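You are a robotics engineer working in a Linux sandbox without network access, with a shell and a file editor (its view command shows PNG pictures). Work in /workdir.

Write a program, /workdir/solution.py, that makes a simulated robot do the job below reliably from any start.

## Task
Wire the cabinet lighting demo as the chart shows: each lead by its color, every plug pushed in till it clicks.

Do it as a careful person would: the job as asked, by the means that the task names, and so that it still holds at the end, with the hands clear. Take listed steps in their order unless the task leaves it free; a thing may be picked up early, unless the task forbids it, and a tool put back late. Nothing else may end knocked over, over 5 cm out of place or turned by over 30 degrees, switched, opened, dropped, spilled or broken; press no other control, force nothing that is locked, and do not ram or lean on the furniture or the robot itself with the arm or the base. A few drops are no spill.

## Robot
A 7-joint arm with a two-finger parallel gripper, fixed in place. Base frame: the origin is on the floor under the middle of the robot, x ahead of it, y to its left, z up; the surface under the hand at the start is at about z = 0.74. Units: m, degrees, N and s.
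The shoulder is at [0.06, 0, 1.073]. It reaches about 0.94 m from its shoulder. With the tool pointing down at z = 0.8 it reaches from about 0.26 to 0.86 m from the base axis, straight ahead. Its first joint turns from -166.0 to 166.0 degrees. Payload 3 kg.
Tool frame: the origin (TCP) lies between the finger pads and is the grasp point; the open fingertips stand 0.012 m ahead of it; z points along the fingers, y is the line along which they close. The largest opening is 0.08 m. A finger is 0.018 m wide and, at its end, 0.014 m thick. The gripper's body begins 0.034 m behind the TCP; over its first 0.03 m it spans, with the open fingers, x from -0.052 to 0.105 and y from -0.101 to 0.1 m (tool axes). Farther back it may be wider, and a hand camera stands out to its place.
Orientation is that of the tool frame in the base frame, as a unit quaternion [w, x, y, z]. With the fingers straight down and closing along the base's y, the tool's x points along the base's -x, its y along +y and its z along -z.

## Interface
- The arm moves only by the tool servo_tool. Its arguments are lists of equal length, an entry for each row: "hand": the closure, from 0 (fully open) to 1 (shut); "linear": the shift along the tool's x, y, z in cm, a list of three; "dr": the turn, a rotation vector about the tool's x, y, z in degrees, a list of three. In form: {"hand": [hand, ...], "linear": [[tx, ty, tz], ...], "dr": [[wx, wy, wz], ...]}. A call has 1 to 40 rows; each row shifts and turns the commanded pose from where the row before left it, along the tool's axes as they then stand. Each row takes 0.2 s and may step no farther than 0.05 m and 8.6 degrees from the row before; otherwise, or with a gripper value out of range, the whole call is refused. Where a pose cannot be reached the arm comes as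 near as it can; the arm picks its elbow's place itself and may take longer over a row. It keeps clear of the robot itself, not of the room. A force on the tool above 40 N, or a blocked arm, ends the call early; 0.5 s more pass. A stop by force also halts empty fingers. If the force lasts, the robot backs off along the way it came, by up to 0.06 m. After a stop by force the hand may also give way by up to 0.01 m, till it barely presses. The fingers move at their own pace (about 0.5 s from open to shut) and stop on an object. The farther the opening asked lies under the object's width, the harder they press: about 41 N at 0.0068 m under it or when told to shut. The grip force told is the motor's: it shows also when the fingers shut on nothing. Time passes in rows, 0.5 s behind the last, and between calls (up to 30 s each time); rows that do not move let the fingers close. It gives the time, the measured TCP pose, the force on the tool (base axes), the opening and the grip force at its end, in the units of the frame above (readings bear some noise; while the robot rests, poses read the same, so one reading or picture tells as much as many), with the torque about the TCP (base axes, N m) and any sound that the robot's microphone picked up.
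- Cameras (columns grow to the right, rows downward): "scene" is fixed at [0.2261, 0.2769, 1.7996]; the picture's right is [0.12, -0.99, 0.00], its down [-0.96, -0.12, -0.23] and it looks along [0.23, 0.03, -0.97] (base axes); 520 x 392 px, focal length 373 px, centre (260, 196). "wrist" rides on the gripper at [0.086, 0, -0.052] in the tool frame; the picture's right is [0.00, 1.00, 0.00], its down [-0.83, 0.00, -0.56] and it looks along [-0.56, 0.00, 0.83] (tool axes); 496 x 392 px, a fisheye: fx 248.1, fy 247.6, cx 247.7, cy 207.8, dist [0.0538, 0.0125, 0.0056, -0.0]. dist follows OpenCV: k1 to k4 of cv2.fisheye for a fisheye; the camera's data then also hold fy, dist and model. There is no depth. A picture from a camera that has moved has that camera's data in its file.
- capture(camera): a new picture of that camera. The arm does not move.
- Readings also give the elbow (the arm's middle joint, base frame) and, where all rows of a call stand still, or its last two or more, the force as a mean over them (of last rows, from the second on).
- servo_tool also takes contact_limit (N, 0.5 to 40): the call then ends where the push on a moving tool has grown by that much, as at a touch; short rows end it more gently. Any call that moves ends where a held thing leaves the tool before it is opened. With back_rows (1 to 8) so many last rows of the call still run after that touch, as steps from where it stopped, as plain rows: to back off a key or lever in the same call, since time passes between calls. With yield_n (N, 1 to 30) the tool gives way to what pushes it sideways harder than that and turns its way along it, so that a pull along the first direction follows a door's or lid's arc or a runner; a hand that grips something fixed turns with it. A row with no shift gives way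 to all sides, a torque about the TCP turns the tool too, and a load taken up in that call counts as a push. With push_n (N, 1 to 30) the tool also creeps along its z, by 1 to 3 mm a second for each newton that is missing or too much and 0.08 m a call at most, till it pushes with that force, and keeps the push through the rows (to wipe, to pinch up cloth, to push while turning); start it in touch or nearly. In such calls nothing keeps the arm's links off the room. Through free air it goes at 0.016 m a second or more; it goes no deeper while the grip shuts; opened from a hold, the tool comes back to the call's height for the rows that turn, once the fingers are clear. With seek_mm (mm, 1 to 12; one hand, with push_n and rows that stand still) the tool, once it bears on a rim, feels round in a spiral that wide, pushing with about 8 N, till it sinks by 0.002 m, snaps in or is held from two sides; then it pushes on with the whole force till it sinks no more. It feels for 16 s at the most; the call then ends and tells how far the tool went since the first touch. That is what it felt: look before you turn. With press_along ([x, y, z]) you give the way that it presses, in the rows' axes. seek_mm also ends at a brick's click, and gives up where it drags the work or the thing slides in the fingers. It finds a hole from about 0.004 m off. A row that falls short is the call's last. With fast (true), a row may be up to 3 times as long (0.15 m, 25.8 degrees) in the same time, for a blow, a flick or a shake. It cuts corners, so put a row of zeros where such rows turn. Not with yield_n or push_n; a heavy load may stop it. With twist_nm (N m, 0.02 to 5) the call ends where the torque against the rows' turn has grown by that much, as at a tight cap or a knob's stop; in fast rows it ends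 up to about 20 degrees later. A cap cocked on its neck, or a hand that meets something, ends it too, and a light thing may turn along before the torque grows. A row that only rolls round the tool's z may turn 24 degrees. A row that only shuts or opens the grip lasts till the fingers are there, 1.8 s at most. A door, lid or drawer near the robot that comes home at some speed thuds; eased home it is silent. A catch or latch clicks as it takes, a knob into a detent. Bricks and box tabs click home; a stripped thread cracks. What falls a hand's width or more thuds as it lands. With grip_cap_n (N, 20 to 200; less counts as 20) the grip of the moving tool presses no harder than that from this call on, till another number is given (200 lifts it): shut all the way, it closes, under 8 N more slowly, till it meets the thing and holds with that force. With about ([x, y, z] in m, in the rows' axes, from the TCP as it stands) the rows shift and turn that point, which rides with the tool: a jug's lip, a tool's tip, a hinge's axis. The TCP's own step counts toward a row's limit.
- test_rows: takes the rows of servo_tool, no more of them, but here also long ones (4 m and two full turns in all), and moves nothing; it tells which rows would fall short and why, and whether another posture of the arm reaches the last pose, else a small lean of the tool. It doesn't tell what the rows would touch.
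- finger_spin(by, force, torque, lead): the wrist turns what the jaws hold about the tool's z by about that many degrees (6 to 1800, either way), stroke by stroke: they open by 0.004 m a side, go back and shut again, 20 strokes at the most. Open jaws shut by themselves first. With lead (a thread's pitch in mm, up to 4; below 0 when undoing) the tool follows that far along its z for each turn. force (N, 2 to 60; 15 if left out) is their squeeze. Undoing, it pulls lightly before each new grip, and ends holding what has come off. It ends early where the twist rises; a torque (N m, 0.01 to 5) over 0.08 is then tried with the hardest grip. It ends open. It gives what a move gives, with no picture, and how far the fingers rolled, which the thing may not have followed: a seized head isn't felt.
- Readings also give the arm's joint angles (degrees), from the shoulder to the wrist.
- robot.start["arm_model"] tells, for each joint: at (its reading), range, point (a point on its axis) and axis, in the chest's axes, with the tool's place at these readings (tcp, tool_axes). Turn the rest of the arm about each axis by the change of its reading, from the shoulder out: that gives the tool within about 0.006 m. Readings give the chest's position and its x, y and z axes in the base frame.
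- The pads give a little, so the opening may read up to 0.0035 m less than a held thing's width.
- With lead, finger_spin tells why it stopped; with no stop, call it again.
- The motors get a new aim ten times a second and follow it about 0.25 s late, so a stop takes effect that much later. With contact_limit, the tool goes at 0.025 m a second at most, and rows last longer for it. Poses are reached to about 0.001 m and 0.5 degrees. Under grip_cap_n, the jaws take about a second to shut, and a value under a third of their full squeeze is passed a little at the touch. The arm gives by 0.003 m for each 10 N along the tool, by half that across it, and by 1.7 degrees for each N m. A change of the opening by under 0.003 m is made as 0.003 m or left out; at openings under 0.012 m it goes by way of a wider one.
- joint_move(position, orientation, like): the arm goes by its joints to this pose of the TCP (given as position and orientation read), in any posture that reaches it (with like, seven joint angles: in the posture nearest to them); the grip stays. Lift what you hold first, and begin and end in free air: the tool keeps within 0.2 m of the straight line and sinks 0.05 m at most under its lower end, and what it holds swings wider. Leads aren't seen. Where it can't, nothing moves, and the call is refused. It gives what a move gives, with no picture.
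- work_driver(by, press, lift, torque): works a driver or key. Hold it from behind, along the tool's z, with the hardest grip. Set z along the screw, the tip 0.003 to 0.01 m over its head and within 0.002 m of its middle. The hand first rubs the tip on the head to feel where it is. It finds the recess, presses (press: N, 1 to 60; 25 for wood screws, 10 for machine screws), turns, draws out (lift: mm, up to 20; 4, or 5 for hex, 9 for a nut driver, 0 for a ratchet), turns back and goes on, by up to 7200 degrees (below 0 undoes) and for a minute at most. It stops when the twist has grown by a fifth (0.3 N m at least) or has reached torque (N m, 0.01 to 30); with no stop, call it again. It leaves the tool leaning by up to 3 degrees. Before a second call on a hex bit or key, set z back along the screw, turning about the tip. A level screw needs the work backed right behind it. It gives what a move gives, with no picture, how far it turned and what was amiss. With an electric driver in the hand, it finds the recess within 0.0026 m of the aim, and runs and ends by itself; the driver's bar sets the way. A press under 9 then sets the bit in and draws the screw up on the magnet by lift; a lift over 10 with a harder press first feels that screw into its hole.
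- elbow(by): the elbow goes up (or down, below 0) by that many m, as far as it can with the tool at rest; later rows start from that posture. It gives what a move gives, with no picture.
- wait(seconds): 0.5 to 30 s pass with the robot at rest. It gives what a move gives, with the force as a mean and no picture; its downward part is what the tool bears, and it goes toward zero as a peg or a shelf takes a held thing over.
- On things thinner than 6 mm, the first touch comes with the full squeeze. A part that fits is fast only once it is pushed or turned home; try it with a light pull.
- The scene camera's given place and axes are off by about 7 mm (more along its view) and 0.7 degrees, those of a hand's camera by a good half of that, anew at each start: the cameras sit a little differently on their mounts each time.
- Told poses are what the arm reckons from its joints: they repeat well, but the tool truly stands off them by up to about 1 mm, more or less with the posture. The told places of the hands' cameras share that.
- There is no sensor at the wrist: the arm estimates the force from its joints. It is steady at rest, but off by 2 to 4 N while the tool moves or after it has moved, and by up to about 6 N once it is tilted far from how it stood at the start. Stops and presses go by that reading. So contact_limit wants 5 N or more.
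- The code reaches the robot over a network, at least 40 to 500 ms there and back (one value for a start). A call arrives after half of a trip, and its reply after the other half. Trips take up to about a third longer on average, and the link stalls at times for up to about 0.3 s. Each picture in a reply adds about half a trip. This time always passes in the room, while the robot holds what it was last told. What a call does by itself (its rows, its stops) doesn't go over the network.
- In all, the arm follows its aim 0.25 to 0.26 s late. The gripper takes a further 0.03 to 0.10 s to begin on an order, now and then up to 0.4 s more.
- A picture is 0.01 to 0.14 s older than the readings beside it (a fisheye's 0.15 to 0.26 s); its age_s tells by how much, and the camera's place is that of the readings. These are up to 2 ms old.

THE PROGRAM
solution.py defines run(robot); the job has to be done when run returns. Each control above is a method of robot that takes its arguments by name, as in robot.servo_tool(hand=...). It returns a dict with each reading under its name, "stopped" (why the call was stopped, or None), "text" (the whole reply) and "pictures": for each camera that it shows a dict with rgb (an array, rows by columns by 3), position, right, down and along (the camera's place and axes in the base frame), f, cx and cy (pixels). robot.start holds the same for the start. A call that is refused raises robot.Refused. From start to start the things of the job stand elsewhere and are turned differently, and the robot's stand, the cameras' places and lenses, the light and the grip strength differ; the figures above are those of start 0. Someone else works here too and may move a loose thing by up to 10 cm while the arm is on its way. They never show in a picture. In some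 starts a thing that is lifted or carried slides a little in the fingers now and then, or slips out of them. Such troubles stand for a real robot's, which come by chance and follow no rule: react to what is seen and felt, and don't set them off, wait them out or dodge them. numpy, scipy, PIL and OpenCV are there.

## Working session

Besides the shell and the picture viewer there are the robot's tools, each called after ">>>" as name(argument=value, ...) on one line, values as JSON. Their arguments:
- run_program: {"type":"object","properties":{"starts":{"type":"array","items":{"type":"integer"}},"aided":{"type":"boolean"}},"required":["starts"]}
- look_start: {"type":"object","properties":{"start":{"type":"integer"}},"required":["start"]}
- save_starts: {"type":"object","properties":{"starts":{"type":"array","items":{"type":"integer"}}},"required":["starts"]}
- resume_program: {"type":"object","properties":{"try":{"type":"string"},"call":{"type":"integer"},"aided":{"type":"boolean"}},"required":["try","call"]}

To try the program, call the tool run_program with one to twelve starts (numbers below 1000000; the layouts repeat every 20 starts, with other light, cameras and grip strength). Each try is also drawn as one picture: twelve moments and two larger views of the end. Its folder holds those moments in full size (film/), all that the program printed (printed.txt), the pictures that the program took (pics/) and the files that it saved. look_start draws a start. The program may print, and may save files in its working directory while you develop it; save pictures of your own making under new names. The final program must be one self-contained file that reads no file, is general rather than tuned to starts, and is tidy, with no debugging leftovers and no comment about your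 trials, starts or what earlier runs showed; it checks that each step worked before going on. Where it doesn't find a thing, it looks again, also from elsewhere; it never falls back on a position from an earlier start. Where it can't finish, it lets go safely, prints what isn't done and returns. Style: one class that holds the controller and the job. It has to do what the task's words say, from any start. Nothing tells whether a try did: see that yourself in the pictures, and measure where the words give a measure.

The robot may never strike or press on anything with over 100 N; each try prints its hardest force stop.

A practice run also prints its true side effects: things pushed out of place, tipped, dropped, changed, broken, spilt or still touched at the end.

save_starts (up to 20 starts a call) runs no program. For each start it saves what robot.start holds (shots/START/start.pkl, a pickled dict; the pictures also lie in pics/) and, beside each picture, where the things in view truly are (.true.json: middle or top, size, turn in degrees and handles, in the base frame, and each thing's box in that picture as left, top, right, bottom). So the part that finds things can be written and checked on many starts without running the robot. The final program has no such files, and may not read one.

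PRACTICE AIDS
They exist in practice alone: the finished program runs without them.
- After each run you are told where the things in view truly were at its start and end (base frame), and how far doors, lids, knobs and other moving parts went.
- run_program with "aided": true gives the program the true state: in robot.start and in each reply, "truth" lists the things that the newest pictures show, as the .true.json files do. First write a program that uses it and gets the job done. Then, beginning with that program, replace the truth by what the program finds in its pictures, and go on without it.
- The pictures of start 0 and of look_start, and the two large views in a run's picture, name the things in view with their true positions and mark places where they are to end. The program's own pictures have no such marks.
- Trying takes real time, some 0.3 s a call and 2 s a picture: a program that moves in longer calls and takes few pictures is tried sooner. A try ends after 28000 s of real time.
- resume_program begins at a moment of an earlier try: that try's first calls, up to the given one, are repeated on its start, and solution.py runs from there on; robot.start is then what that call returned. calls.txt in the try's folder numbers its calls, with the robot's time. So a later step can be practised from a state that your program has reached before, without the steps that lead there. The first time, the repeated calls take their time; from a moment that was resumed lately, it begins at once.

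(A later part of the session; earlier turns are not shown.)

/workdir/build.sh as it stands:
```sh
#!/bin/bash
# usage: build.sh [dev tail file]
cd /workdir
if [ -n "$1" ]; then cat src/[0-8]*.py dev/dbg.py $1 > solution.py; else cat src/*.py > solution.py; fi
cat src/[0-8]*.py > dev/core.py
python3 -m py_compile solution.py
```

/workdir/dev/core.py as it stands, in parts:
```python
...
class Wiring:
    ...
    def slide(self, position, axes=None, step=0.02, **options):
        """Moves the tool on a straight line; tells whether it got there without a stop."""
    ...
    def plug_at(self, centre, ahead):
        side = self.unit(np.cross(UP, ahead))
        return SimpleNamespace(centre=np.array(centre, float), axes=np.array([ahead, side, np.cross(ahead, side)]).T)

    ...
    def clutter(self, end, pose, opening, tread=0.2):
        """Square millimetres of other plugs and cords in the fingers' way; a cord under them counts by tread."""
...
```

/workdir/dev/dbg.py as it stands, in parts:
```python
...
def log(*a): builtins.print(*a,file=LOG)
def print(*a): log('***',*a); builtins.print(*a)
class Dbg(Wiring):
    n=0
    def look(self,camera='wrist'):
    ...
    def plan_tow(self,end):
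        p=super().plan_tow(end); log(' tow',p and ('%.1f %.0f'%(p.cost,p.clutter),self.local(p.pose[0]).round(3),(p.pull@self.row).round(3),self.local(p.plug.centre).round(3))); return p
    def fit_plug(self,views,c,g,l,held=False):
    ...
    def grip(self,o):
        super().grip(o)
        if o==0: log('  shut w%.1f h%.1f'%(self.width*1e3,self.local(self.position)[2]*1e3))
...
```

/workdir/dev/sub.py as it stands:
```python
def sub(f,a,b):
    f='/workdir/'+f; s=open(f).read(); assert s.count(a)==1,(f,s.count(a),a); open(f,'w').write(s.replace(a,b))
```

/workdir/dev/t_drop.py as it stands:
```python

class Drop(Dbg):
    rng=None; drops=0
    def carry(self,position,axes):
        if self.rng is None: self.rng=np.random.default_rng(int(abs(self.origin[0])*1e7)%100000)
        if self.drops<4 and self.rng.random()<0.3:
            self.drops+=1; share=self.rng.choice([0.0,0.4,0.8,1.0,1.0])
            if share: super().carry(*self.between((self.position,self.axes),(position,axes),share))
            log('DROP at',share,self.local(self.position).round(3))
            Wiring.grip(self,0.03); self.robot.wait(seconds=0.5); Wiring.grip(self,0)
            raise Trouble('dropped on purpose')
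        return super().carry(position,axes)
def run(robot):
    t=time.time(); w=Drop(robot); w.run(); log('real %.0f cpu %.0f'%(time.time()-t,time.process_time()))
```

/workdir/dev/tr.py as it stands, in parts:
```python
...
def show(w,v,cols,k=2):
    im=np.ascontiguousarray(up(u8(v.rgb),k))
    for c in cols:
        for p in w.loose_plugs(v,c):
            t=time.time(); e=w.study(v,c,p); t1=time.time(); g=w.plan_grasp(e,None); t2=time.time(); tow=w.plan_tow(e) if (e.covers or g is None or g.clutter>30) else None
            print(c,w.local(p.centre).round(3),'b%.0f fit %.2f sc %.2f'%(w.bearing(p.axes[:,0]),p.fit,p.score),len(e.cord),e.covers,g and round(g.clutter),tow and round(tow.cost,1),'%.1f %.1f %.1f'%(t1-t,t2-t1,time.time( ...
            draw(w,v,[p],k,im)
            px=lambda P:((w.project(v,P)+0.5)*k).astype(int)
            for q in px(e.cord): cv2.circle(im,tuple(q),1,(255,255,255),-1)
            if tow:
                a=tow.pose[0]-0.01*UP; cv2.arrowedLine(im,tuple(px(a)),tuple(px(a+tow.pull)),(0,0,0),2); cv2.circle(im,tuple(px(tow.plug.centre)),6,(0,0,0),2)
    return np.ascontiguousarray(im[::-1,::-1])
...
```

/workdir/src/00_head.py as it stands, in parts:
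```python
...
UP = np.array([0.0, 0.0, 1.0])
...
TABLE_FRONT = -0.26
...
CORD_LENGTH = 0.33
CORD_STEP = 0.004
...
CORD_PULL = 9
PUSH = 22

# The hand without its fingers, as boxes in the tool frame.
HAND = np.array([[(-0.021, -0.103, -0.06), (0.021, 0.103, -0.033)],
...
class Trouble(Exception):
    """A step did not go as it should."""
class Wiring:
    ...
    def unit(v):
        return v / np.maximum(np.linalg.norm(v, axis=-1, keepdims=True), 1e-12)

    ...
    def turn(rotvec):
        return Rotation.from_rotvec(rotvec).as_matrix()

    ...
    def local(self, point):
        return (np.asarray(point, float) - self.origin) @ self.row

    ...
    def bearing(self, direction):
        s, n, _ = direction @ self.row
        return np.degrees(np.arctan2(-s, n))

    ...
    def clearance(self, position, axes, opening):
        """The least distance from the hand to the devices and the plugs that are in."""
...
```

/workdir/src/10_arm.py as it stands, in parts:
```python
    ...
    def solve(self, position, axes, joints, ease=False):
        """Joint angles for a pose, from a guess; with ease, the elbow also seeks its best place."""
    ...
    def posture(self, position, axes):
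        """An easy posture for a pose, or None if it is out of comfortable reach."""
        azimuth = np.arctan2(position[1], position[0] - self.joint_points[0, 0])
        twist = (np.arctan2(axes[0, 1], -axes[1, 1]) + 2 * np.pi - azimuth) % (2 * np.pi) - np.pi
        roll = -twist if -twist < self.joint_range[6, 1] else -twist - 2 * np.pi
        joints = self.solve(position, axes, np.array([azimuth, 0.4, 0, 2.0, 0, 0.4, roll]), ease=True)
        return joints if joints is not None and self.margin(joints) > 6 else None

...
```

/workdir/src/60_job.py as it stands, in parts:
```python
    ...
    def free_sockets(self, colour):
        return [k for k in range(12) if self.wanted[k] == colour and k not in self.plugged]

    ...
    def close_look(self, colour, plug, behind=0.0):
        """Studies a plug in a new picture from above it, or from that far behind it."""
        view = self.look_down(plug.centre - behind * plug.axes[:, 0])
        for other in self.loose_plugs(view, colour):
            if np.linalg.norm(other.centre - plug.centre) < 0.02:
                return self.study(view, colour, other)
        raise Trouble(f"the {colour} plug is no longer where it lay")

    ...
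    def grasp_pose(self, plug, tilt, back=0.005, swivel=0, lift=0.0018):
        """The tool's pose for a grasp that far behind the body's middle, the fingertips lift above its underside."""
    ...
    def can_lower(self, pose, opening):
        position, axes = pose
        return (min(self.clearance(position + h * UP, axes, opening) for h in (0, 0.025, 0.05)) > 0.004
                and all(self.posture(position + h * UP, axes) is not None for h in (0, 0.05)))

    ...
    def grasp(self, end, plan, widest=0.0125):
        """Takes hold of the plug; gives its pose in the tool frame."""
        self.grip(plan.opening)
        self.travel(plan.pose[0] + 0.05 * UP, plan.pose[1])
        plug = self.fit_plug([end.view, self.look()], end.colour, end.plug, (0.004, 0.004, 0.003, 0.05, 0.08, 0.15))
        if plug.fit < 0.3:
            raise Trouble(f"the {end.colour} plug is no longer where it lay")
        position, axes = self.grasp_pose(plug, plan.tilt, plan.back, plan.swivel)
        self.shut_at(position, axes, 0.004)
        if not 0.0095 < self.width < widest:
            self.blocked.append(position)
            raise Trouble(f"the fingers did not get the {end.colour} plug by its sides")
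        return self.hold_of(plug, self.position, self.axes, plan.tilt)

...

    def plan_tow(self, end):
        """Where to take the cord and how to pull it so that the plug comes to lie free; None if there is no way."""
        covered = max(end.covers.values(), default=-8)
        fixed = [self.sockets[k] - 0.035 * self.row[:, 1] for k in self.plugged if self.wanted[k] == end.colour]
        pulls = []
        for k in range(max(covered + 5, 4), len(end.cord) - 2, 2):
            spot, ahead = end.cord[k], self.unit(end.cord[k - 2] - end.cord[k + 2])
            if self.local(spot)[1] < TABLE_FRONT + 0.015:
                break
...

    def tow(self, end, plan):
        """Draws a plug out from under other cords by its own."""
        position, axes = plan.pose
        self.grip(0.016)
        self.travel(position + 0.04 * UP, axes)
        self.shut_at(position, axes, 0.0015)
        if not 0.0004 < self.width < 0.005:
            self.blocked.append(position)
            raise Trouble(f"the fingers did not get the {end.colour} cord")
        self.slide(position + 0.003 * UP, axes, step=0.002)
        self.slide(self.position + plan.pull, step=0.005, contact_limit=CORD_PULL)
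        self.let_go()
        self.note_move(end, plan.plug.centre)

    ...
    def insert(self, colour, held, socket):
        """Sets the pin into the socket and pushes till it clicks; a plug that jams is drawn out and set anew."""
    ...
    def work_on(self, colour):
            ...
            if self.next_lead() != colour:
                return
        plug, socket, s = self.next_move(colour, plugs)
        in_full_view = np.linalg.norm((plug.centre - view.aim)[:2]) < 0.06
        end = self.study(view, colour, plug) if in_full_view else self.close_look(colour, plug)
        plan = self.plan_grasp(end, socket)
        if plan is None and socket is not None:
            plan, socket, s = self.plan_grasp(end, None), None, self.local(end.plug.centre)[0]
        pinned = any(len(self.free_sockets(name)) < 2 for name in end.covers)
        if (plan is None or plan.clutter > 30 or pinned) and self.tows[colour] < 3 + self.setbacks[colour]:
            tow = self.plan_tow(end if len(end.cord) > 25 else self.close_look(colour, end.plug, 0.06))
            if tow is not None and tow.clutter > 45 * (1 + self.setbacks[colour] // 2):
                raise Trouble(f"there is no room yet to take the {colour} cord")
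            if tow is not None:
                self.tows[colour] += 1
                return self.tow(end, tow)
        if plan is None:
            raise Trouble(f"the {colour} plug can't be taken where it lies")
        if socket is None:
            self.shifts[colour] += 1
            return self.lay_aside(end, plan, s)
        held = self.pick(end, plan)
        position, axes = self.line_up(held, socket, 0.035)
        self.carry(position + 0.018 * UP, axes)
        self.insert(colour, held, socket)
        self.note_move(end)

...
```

View /workdir/dev/g.png

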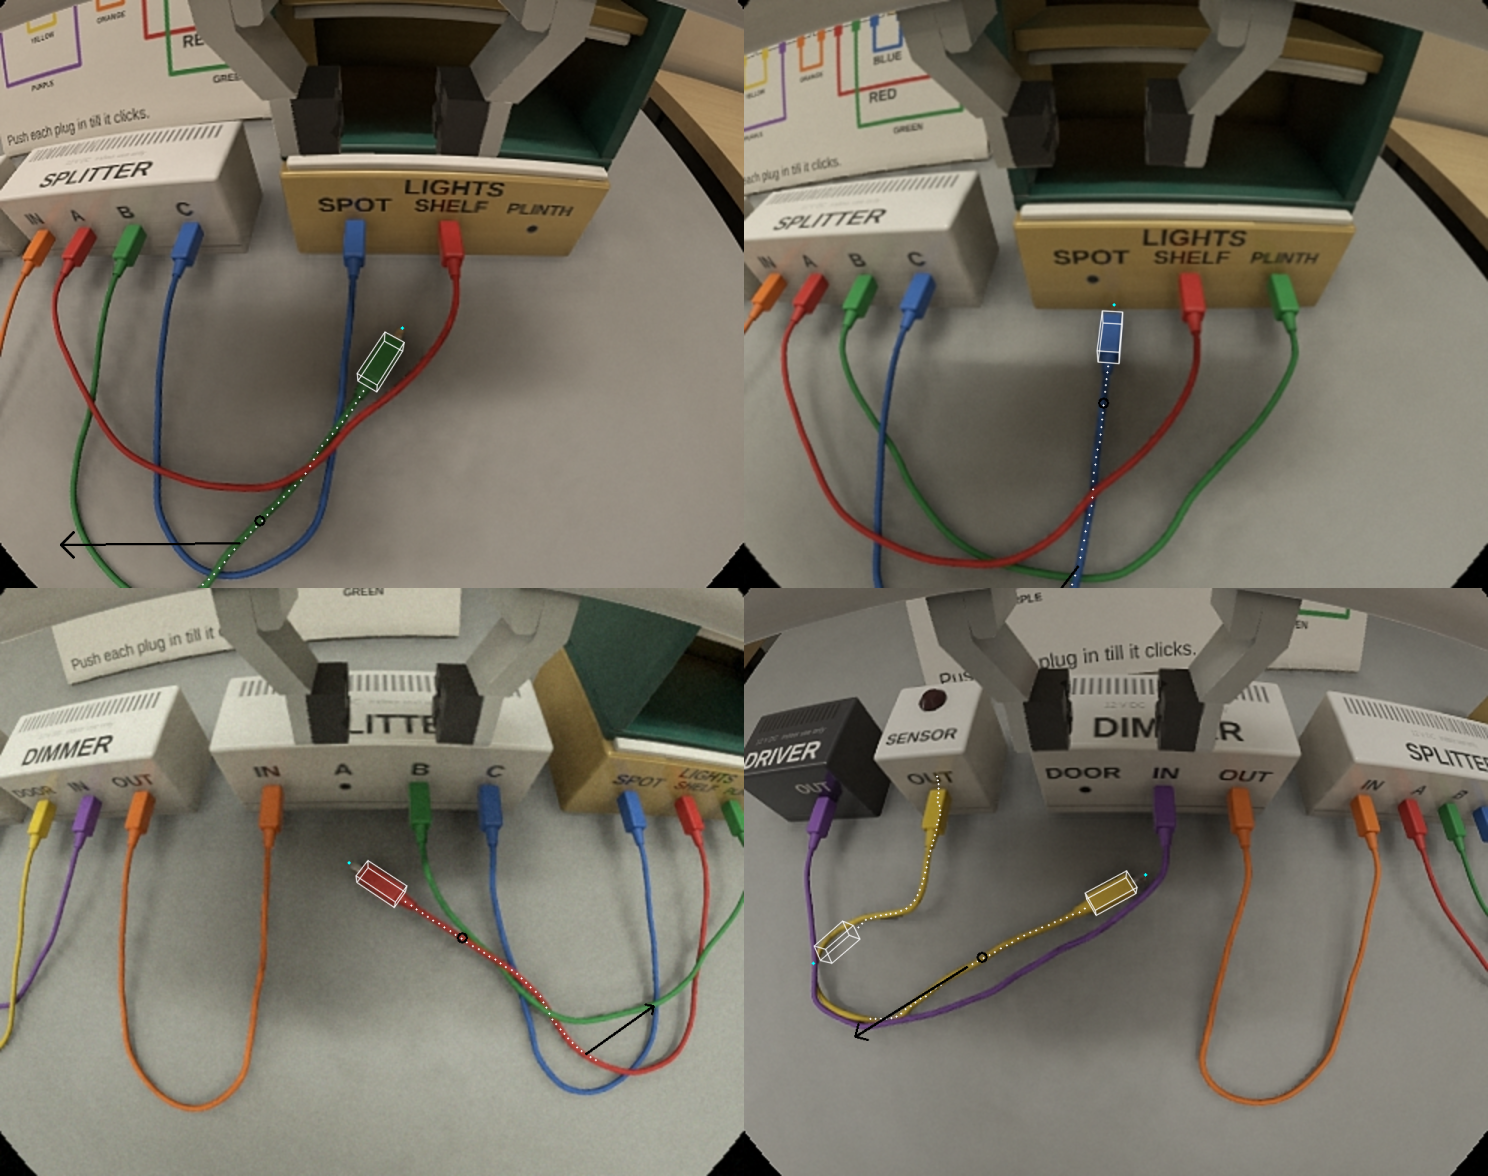

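```bash
cd /workdir; cat runs/*/log.txt | grep "STOP" | sed -E 's/.*STOP t[0-9]+ //; s/row [0-9]+: //; s/ w 0.*//' | cut -c1-45 | sort | uniq -c | sort -rn | head; cat runs/*/log.txt | grep HEARD | awk '{print $3,$4}' | sort | uniq -c; cat runs/0{10,11,15,16,17}*/log.txt | grep '\*\*\*' | sed -E 's/(red|green|blue|yellow|orange|purple)/X/' | sort | uniq -c | sort -rn; python3 - <<'E'
import glob,re,numpy as np
for d in sorted(glob.glob('/workdir/runs/01[567]_start*')):
    for l in open(d+'/log.txt'):
        m=re.search(r'(hold) v(\d+) d? ?\[(.*?)\] \[(.*?)\] fit (\S+)',l)
        if m:
            t=np.array(m[3].split(),float); r=np.array(m[4].split(),float)
            if abs(t[0])>2.2 or abs(t[2])>2.5 or abs(r[1])>5.5 or float(m[5])<0.5: print(d[-11:],m[2],t,r,m[5])
E
```

```text
    450 the force on the tool changed by as much as w
     10 stopped in the force on the tool changed by a
      6 the force on the tool passed its limit at 40 
      2 n the tool passed its limit at 40 N (the read
      5 pop 
     84 *** Trying again: the X plug can't be taken where it lies.
     83 *** Trying again: the fingers met something on their way down.
     46 *** Trying again: dropped on purpose.
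     32 *** Trying again: there is no room yet to take the X cord.
     30 *** All twelve plugs clicked in as the chart shows and are still home.
     17 *** Trying again: the arm finds no way there.
     15 *** All twelve plugs clicked in as the chart shows.
      6 *** Trying again: a plug is no longer home.
      3 *** Trying again: the X plug did not click in lights PLINTH.
      2 *** Trying again: the fingers did not get the X plug by its sides.
      2 *** Stopped: there were too many setbacks. Not done: lights PLINTH.
      1 *** Trying again: the plug was stopped on its way.
      1 *** Trying again: the fingers did not get the X cord.
      1 *** Trying again: the arm was stopped on its way.
      1 *** Trying again: the X plug sits too askew in the fingers.
      1 *** Trying again: the X plug is no longer where it lay.
      1 *** Trying again: the X plug did not click in dimmer IN.
      1 *** Stopped: there were too many setbacks. Not done: splitter C.
      1 *** Stopped: there were too many setbacks. Not done: splitter A.
      1 *** Stopped: there were too many setbacks. Not done: lights SPOT.
      1 *** Stopped: there were too many setbacks. Not done: dimmer DOOR.
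      1 *** Stopped: the arm was stopped on its way.
      1 *** Not wiX: dimmer IN.
015_start28 56 [0.5 1.6 2.7] [ 0.1  2.  -0.2] 0.84
015_start29 34 [-0.4  1.4  2.6] [0.3 3.  0.3] 0.90
016_start46 84 [0.6 0.3 0.3] [-0.   0.5  0.1] 0.46
016_start50 32 [-1.4 -0.5  2.9] [ 0.1  0.5 -0.3] 0.76
016_start50 35 [ 1.3 -0.9 -0.6] [ 0.  -9.7 -0. ] 0.73
017_start41 37 [1.  1.8 1.1] [-0.1  0.2  0.4] 0.44
017_start46 53 [-0.5  0.9  1.5] [0.1 9.1 0.1] 0.83
```

```bash
cd /workdir; python3 - <<'E'
import re,sys
sys.path.insert(0,'dev')
from sub import sub
s=open('src/60_job.py').read()
a=s.index('    def plan_tow(self, end):'); b=s.index('    def tow(self, end, plan):')
s=s[:a]+'''    def cord_grasps(self, end):
        """For points along the cord: their number, the cord's way there and a grasp that is in reach."""
        for k in range(4, len(end.cord) - 2, 2):
            spot, ahead = end.cord[k], self.unit(end.cord[k - 2] - end.cord[k + 2])
            if self.local(spot)[1] < TABLE_FRONT + 0.015:
                return
            piece = self.plug_at(spot, ahead if abs(self.bearing(ahead)) < 90 else -ahead)
            for swivel in (0, -20, 20, -40, 40):
                pose, opening = self.grasp_pose(piece, 0, 0, swivel, 0.001), 0.016 + 0.0002 * abs(swivel)
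                if self.can_lower(pose, opening):
                    cost = self.clutter(end, pose, opening, tread=1) / 3 + 0.1 * k + abs(swivel) / 20
                    yield k, ahead, SimpleNamespace(cost=cost, pose=pose, opening=opening)
                    break

    def plan_tow(self, end):
        """Where to take the cord and how to pull it so that the plug comes to lie free; None if there is no way."""
        fixed = [self.sockets[k] - 0.035 * self.row[:, 1] for k in self.plugged if self.wanted[k] == end.colour]
        tows = []
        for (k, ahead, grasp), angle, far in product(self.cord_grasps(end), range(-60, 61, 20),
                                                     np.arange(0.03, 0.125, 0.015)):
            spot, pull = end.cord[k], -far * self.turn(np.radians(angle) * UP) @ ahead
            track = np.vstack([end.plug.centre, end.cord[:k], np.linspace(spot, spot + pull, int(far / CORD_STEP))])
            track[:, 2] = end.plug.centre[2]
            gone = int(far / CORD_STEP) - 4
            plug = self.plug_at(track[gone], self.unit(track[gone - 2] - track[gone + 4]))
            slack = all(np.linalg.norm(spot + pull - point) < CORD_LENGTH - k * CORD_STEP - 0.05 for point in fixed)
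            if slack and TABLE_FRONT + 0.035 < self.local(plug.centre)[1] < -0.06:
                under = max((place + 7 - gone * (k > place + 4) for place in end.covers.values()), default=0)
                cost = (grasp.cost + 30 * far + abs(angle) / 40 + (under > 0) * (TANGLE + under / 4)
                        + self.clutter(end, self.grasp_pose(plug, 15, back=0), 0.03) / 6
                        + (self.bearing(plug.axes[:, 0]) / 45) ** 2)
                tows.append(SimpleNamespace(cost=cost, pose=grasp.pose, opening=grasp.opening, pull=pull, plug=plug))
        return next((tow for tow in sorted(tows, key=lambda tow: tow.cost)
                     if self.can_lower((tow.pose[0] + tow.pull, tow.pose[1]), tow.opening)
                     and any(self.can_lower(self.grasp_pose(tow.plug, 15, swivel=swivel), 0.04)
                             for swivel in (0, -25, 25))), None)

'''+s[b:]
open('src/60_job.py','w').write(s)
sub('src/60_job.py','self.grip(0.016)','self.grip(plan.opening)')
sub('src/60_job.py','''        return (min(self.clearance(position + h * UP, axes, opening) for h in (0, 0.025, 0.05)) > 0.004
''','''        return (abs(self.bearing(-axes[:, 0])) < 85
                and min(self.clearance(position + h * UP, axes, opening) for h in (0, 0.025, 0.05)) > 0.004
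''')
sub('src/60_job.py','''        pinned = any(len(self.free_sockets(name)) < 2 for name in end.covers)
        if (plan is None or plan.clutter > 30 or pinned) and self.tows[colour] < 3 + self.setbacks[colour]:
            tow = self.plan_tow(end if len(end.cord) > 25 else self.close_look(colour, end.plug, 0.06))
            if tow is not None and tow.clutter > 45 * (1 + self.setbacks[colour] // 2):
                raise Trouble(f"there is no room yet to take the {colour} cord")
            if tow is not None:
                self.tows[colour] += 1
                return self.tow(end, tow)
        if plan is None:
            raise Trouble(f"the {colour} plug can't be taken where it lies")
''','''        pinned = any(len(self.free_sockets(name)) < 2 for name in end.covers)
        risk, tow = plan.clutter / 3 + TANGLE * pinned if plan else np.inf, None
        if risk > 10 and self.tows[colour] < 3 + self.setbacks[colour]:
            tow = self.plan_tow(end if len(end.cord) > 33 else self.close_look(colour, end.plug, 0.06))
        if min(risk, tow.cost if tow else np.inf) > 25 and self.setbacks[colour] < 2 and self.others_left(colour):
            raise Trouble(f"there is no room yet to take the {colour} plug")
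        if tow and tow.cost < risk + 5:
            self.tows[colour] += 1
            return self.tow(end, tow)
        if plan is None:
            raise Trouble(f"the {colour} plug can't be taken where it lies")
''')
sub('src/60_job.py','''self.setbacks[colour] < 2 and self.others_left(colour):''','''self.setbacks[colour] < 2 and len(self.plugged) < 10:''')
sub('src/00_head.py','''PUSH = 22
''','''PUSH = 22
TANGLE = 12  # What a cord that lies under another adds to the cost of a plan.
''')
sub('src/10_arm.py','''        roll = -twist if -twist < self.joint_range[6, 1] else -twist - 2 * np.pi
        joints = self.solve(position, axes, np.array([azimuth, 0.4, 0, 2.0, 0, 0.4, roll]), ease=True)
''','''        joints = self.solve(position, axes, np.array([azimuth, 0.4, 0, 2.0, 0, 0.4, -twist]), ease=True)
''')
sub('dev/dbg.py',"""('%.1f %.0f'%(p.cost,p.clutter),""","""('%.1f op%.0f'%(p.cost,p.opening*1e3),""")
E
./build.sh dev/t_drop.py; cd dev; python3 tr.py 017_start40:75:g 017_start45:106:b 017_start49:80:r 017_start46:133:y 017_start46:145:y 016_start46:75:p
```

```text
green [ 0.695 -0.076  0.006] b-31 fit 0.85 sc 0.94 33 {'red': np.int64(12)} 49 62.7 0.0 0.1 0.4
blue [ 0.69  -0.023  0.006] b-4 fit 0.88 sc 0.88 29 {'red': np.int64(17)} None 20.1 0.0 0.5 0.3
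red [ 0.509 -0.054  0.006] b55 fit 0.89 sc 1.00 40 {'green': np.int64(28)} None 63.3 0.0 0.5 0.4
yellow [ 0.274 -0.058  0.006] b-60 fit 0.88 sc 0.96 40 {} None 36.9 0.0 0.4 0.5
yellow [ 0.09  -0.096  0.006] b131 fit 0.40 sc 0.53 38 {} None 9.2 0.0 0.1 0.2
yellow [ 0.092 -0.183  0.006] b-121 fit 0.89 sc 1.00 40 {} None 5.5 0.0 0.1 0.4
yellow [ 0.092 -0.045  0.006] b71 fit 0.39 sc 0.57 2 {} None None 0.0 0.4 0.0
purple [ 0.252 -0.085  0.006] b-15 fit 0.49 sc 0.64 40 {'yellow': np.int64(22)} 108 33.7 0.0 0.1 0.3
```

View /workdir/dev/g.png

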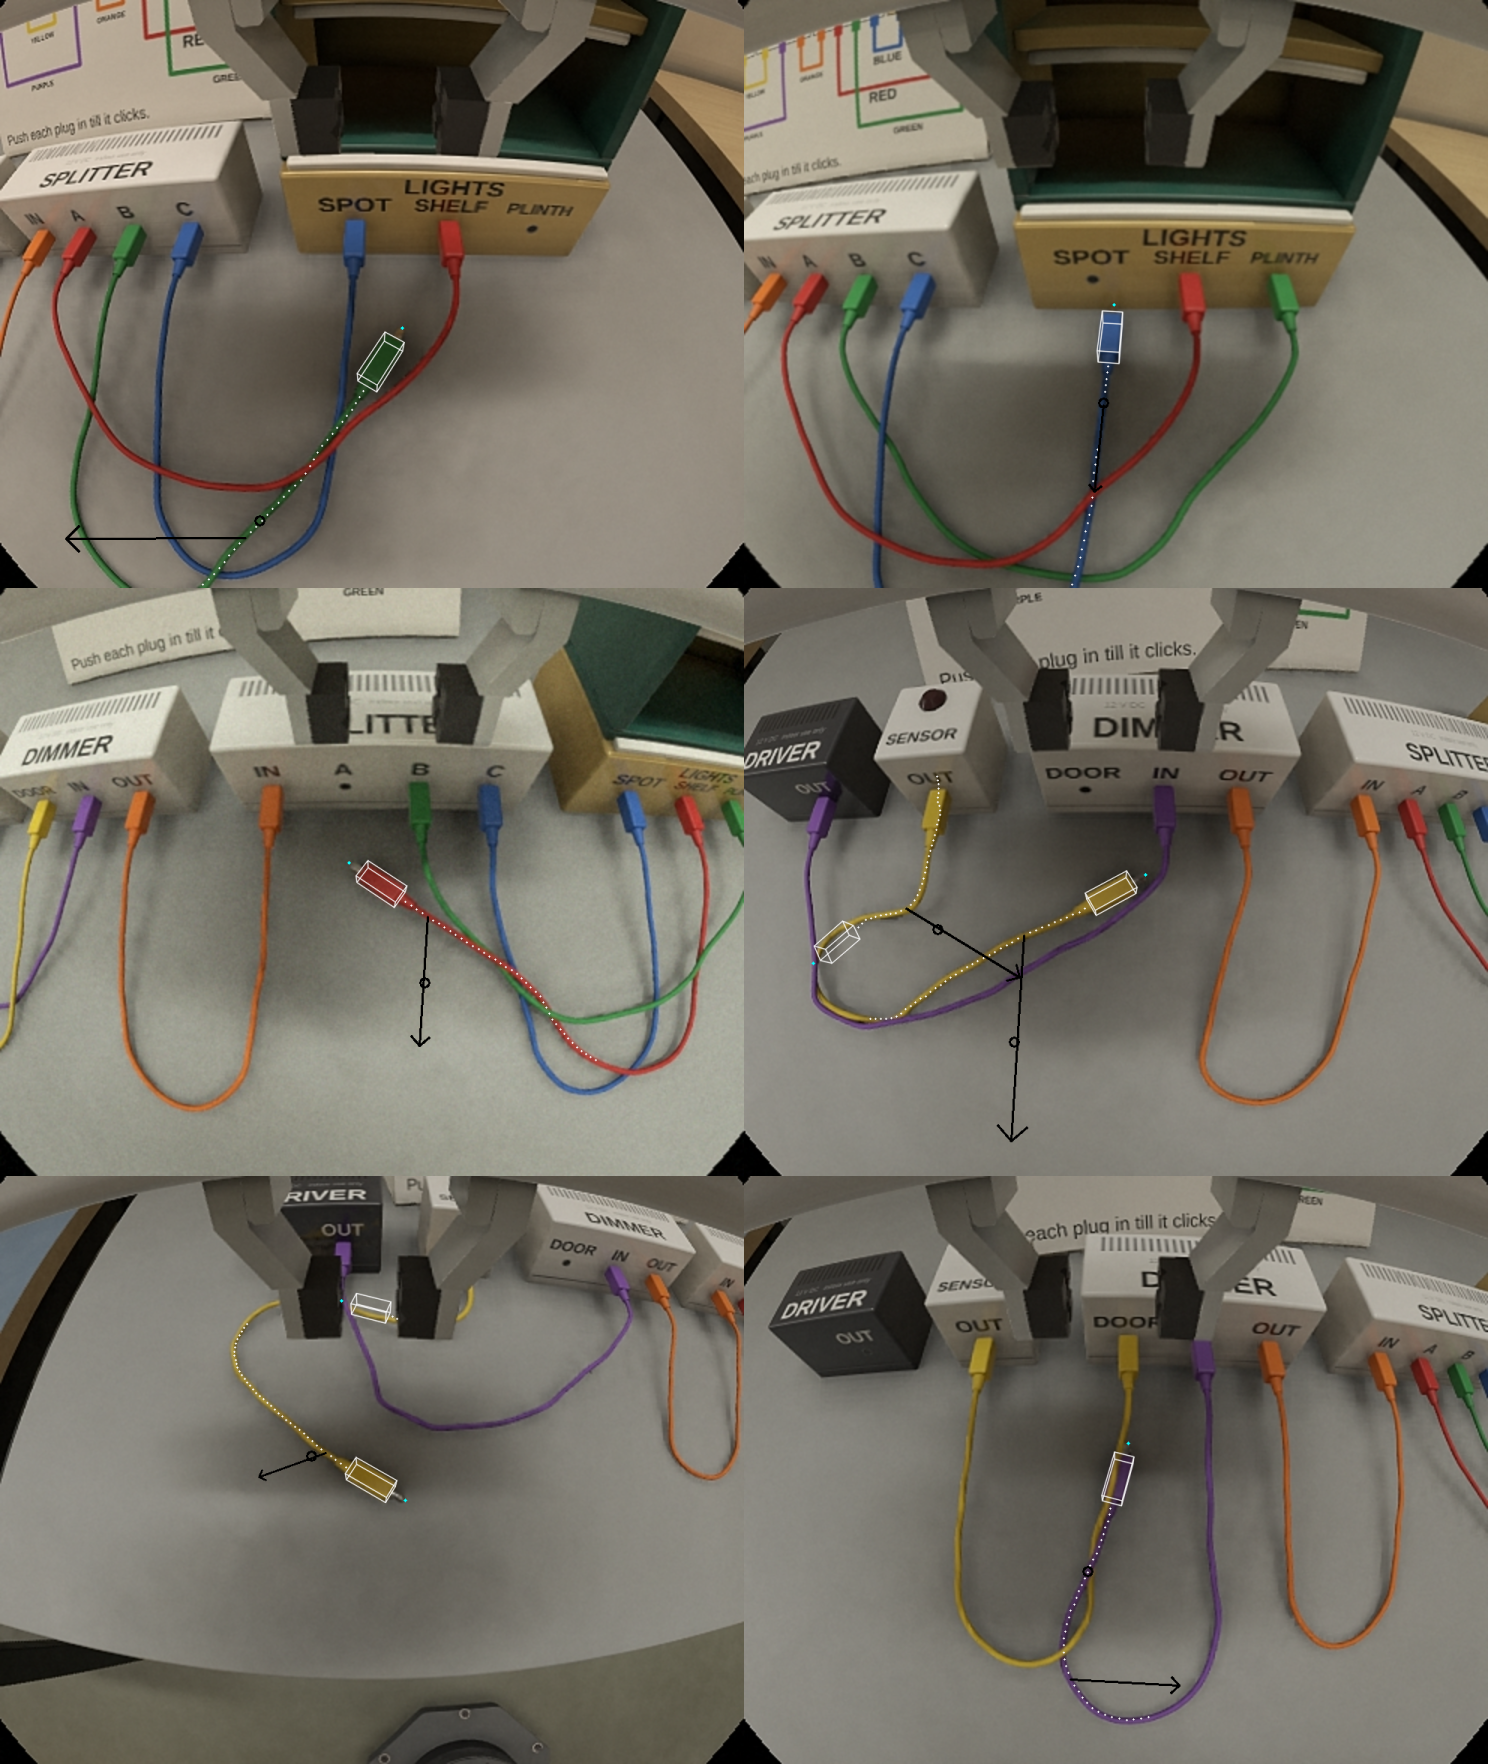

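```bash
cd /workdir; python3 - <<'E'
import re,sys
sys.path.insert(0,'dev')
from sub import sub
sub('src/60_job.py','''SimpleNamespace(cost=cost, pose=pose, opening=opening)
''','''SimpleNamespace(cost=cost, pose=pose, opening=opening, swivel=swivel)
''')
sub('src/60_job.py','''                tows.append(SimpleNamespace(cost=cost, pose=grasp.pose, opening=grasp.opening, pull=pull, plug=plug))
''','''                steer = self.turn(np.radians(angle - grasp.swivel) * (k < 10) * UP)
                tows.append(SimpleNamespace(cost=cost, pose=grasp.pose, opening=grasp.opening, plug=plug,
                                            goal=(grasp.pose[0] + pull + 0.003 * UP, steer @ grasp.pose[1])))
''')
sub('src/60_job.py','''self.can_lower((tow.pose[0] + tow.pull, tow.pose[1]), tow.opening)''','''self.can_lower(tow.goal, tow.opening)''')
sub('src/60_job.py','''self.slide(self.position + plan.pull, step=0.005''','''self.slide(*plan.goal, step=0.005''')
sub('dev/dbg.py','(p.pull@self.row)','((p.goal[0]-p.pose[0])@self.row)')
sub('dev/tr.py','a+tow.pull','tow.goal[0]-0.013*UP')
sub('dev/dbg.py',"def print(*a): log('***',*a); builtins.print(*a)","def print(*a):\n    log('***',*a)\n    if 'Trying' not in a[0]: builtins.print(*a)")
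E
./build.sh dev/t_drop.py; cd dev; python3 tr.py 017_start49:80:r 017_start46:145:y
```

```text
red [ 0.509 -0.054  0.006] b55 fit 0.89 sc 1.00 40 {'green': np.int64(28)} None 63.3 0.0 0.5 0.4
yellow [ 0.092 -0.183  0.006] b-121 fit 0.89 sc 1.00 40 {} None 7.1 0.0 0.1 0.3
yellow [ 0.092 -0.045  0.006] b71 fit 0.39 sc 0.57 2 {} None None 0.0 0.4 0.0
```

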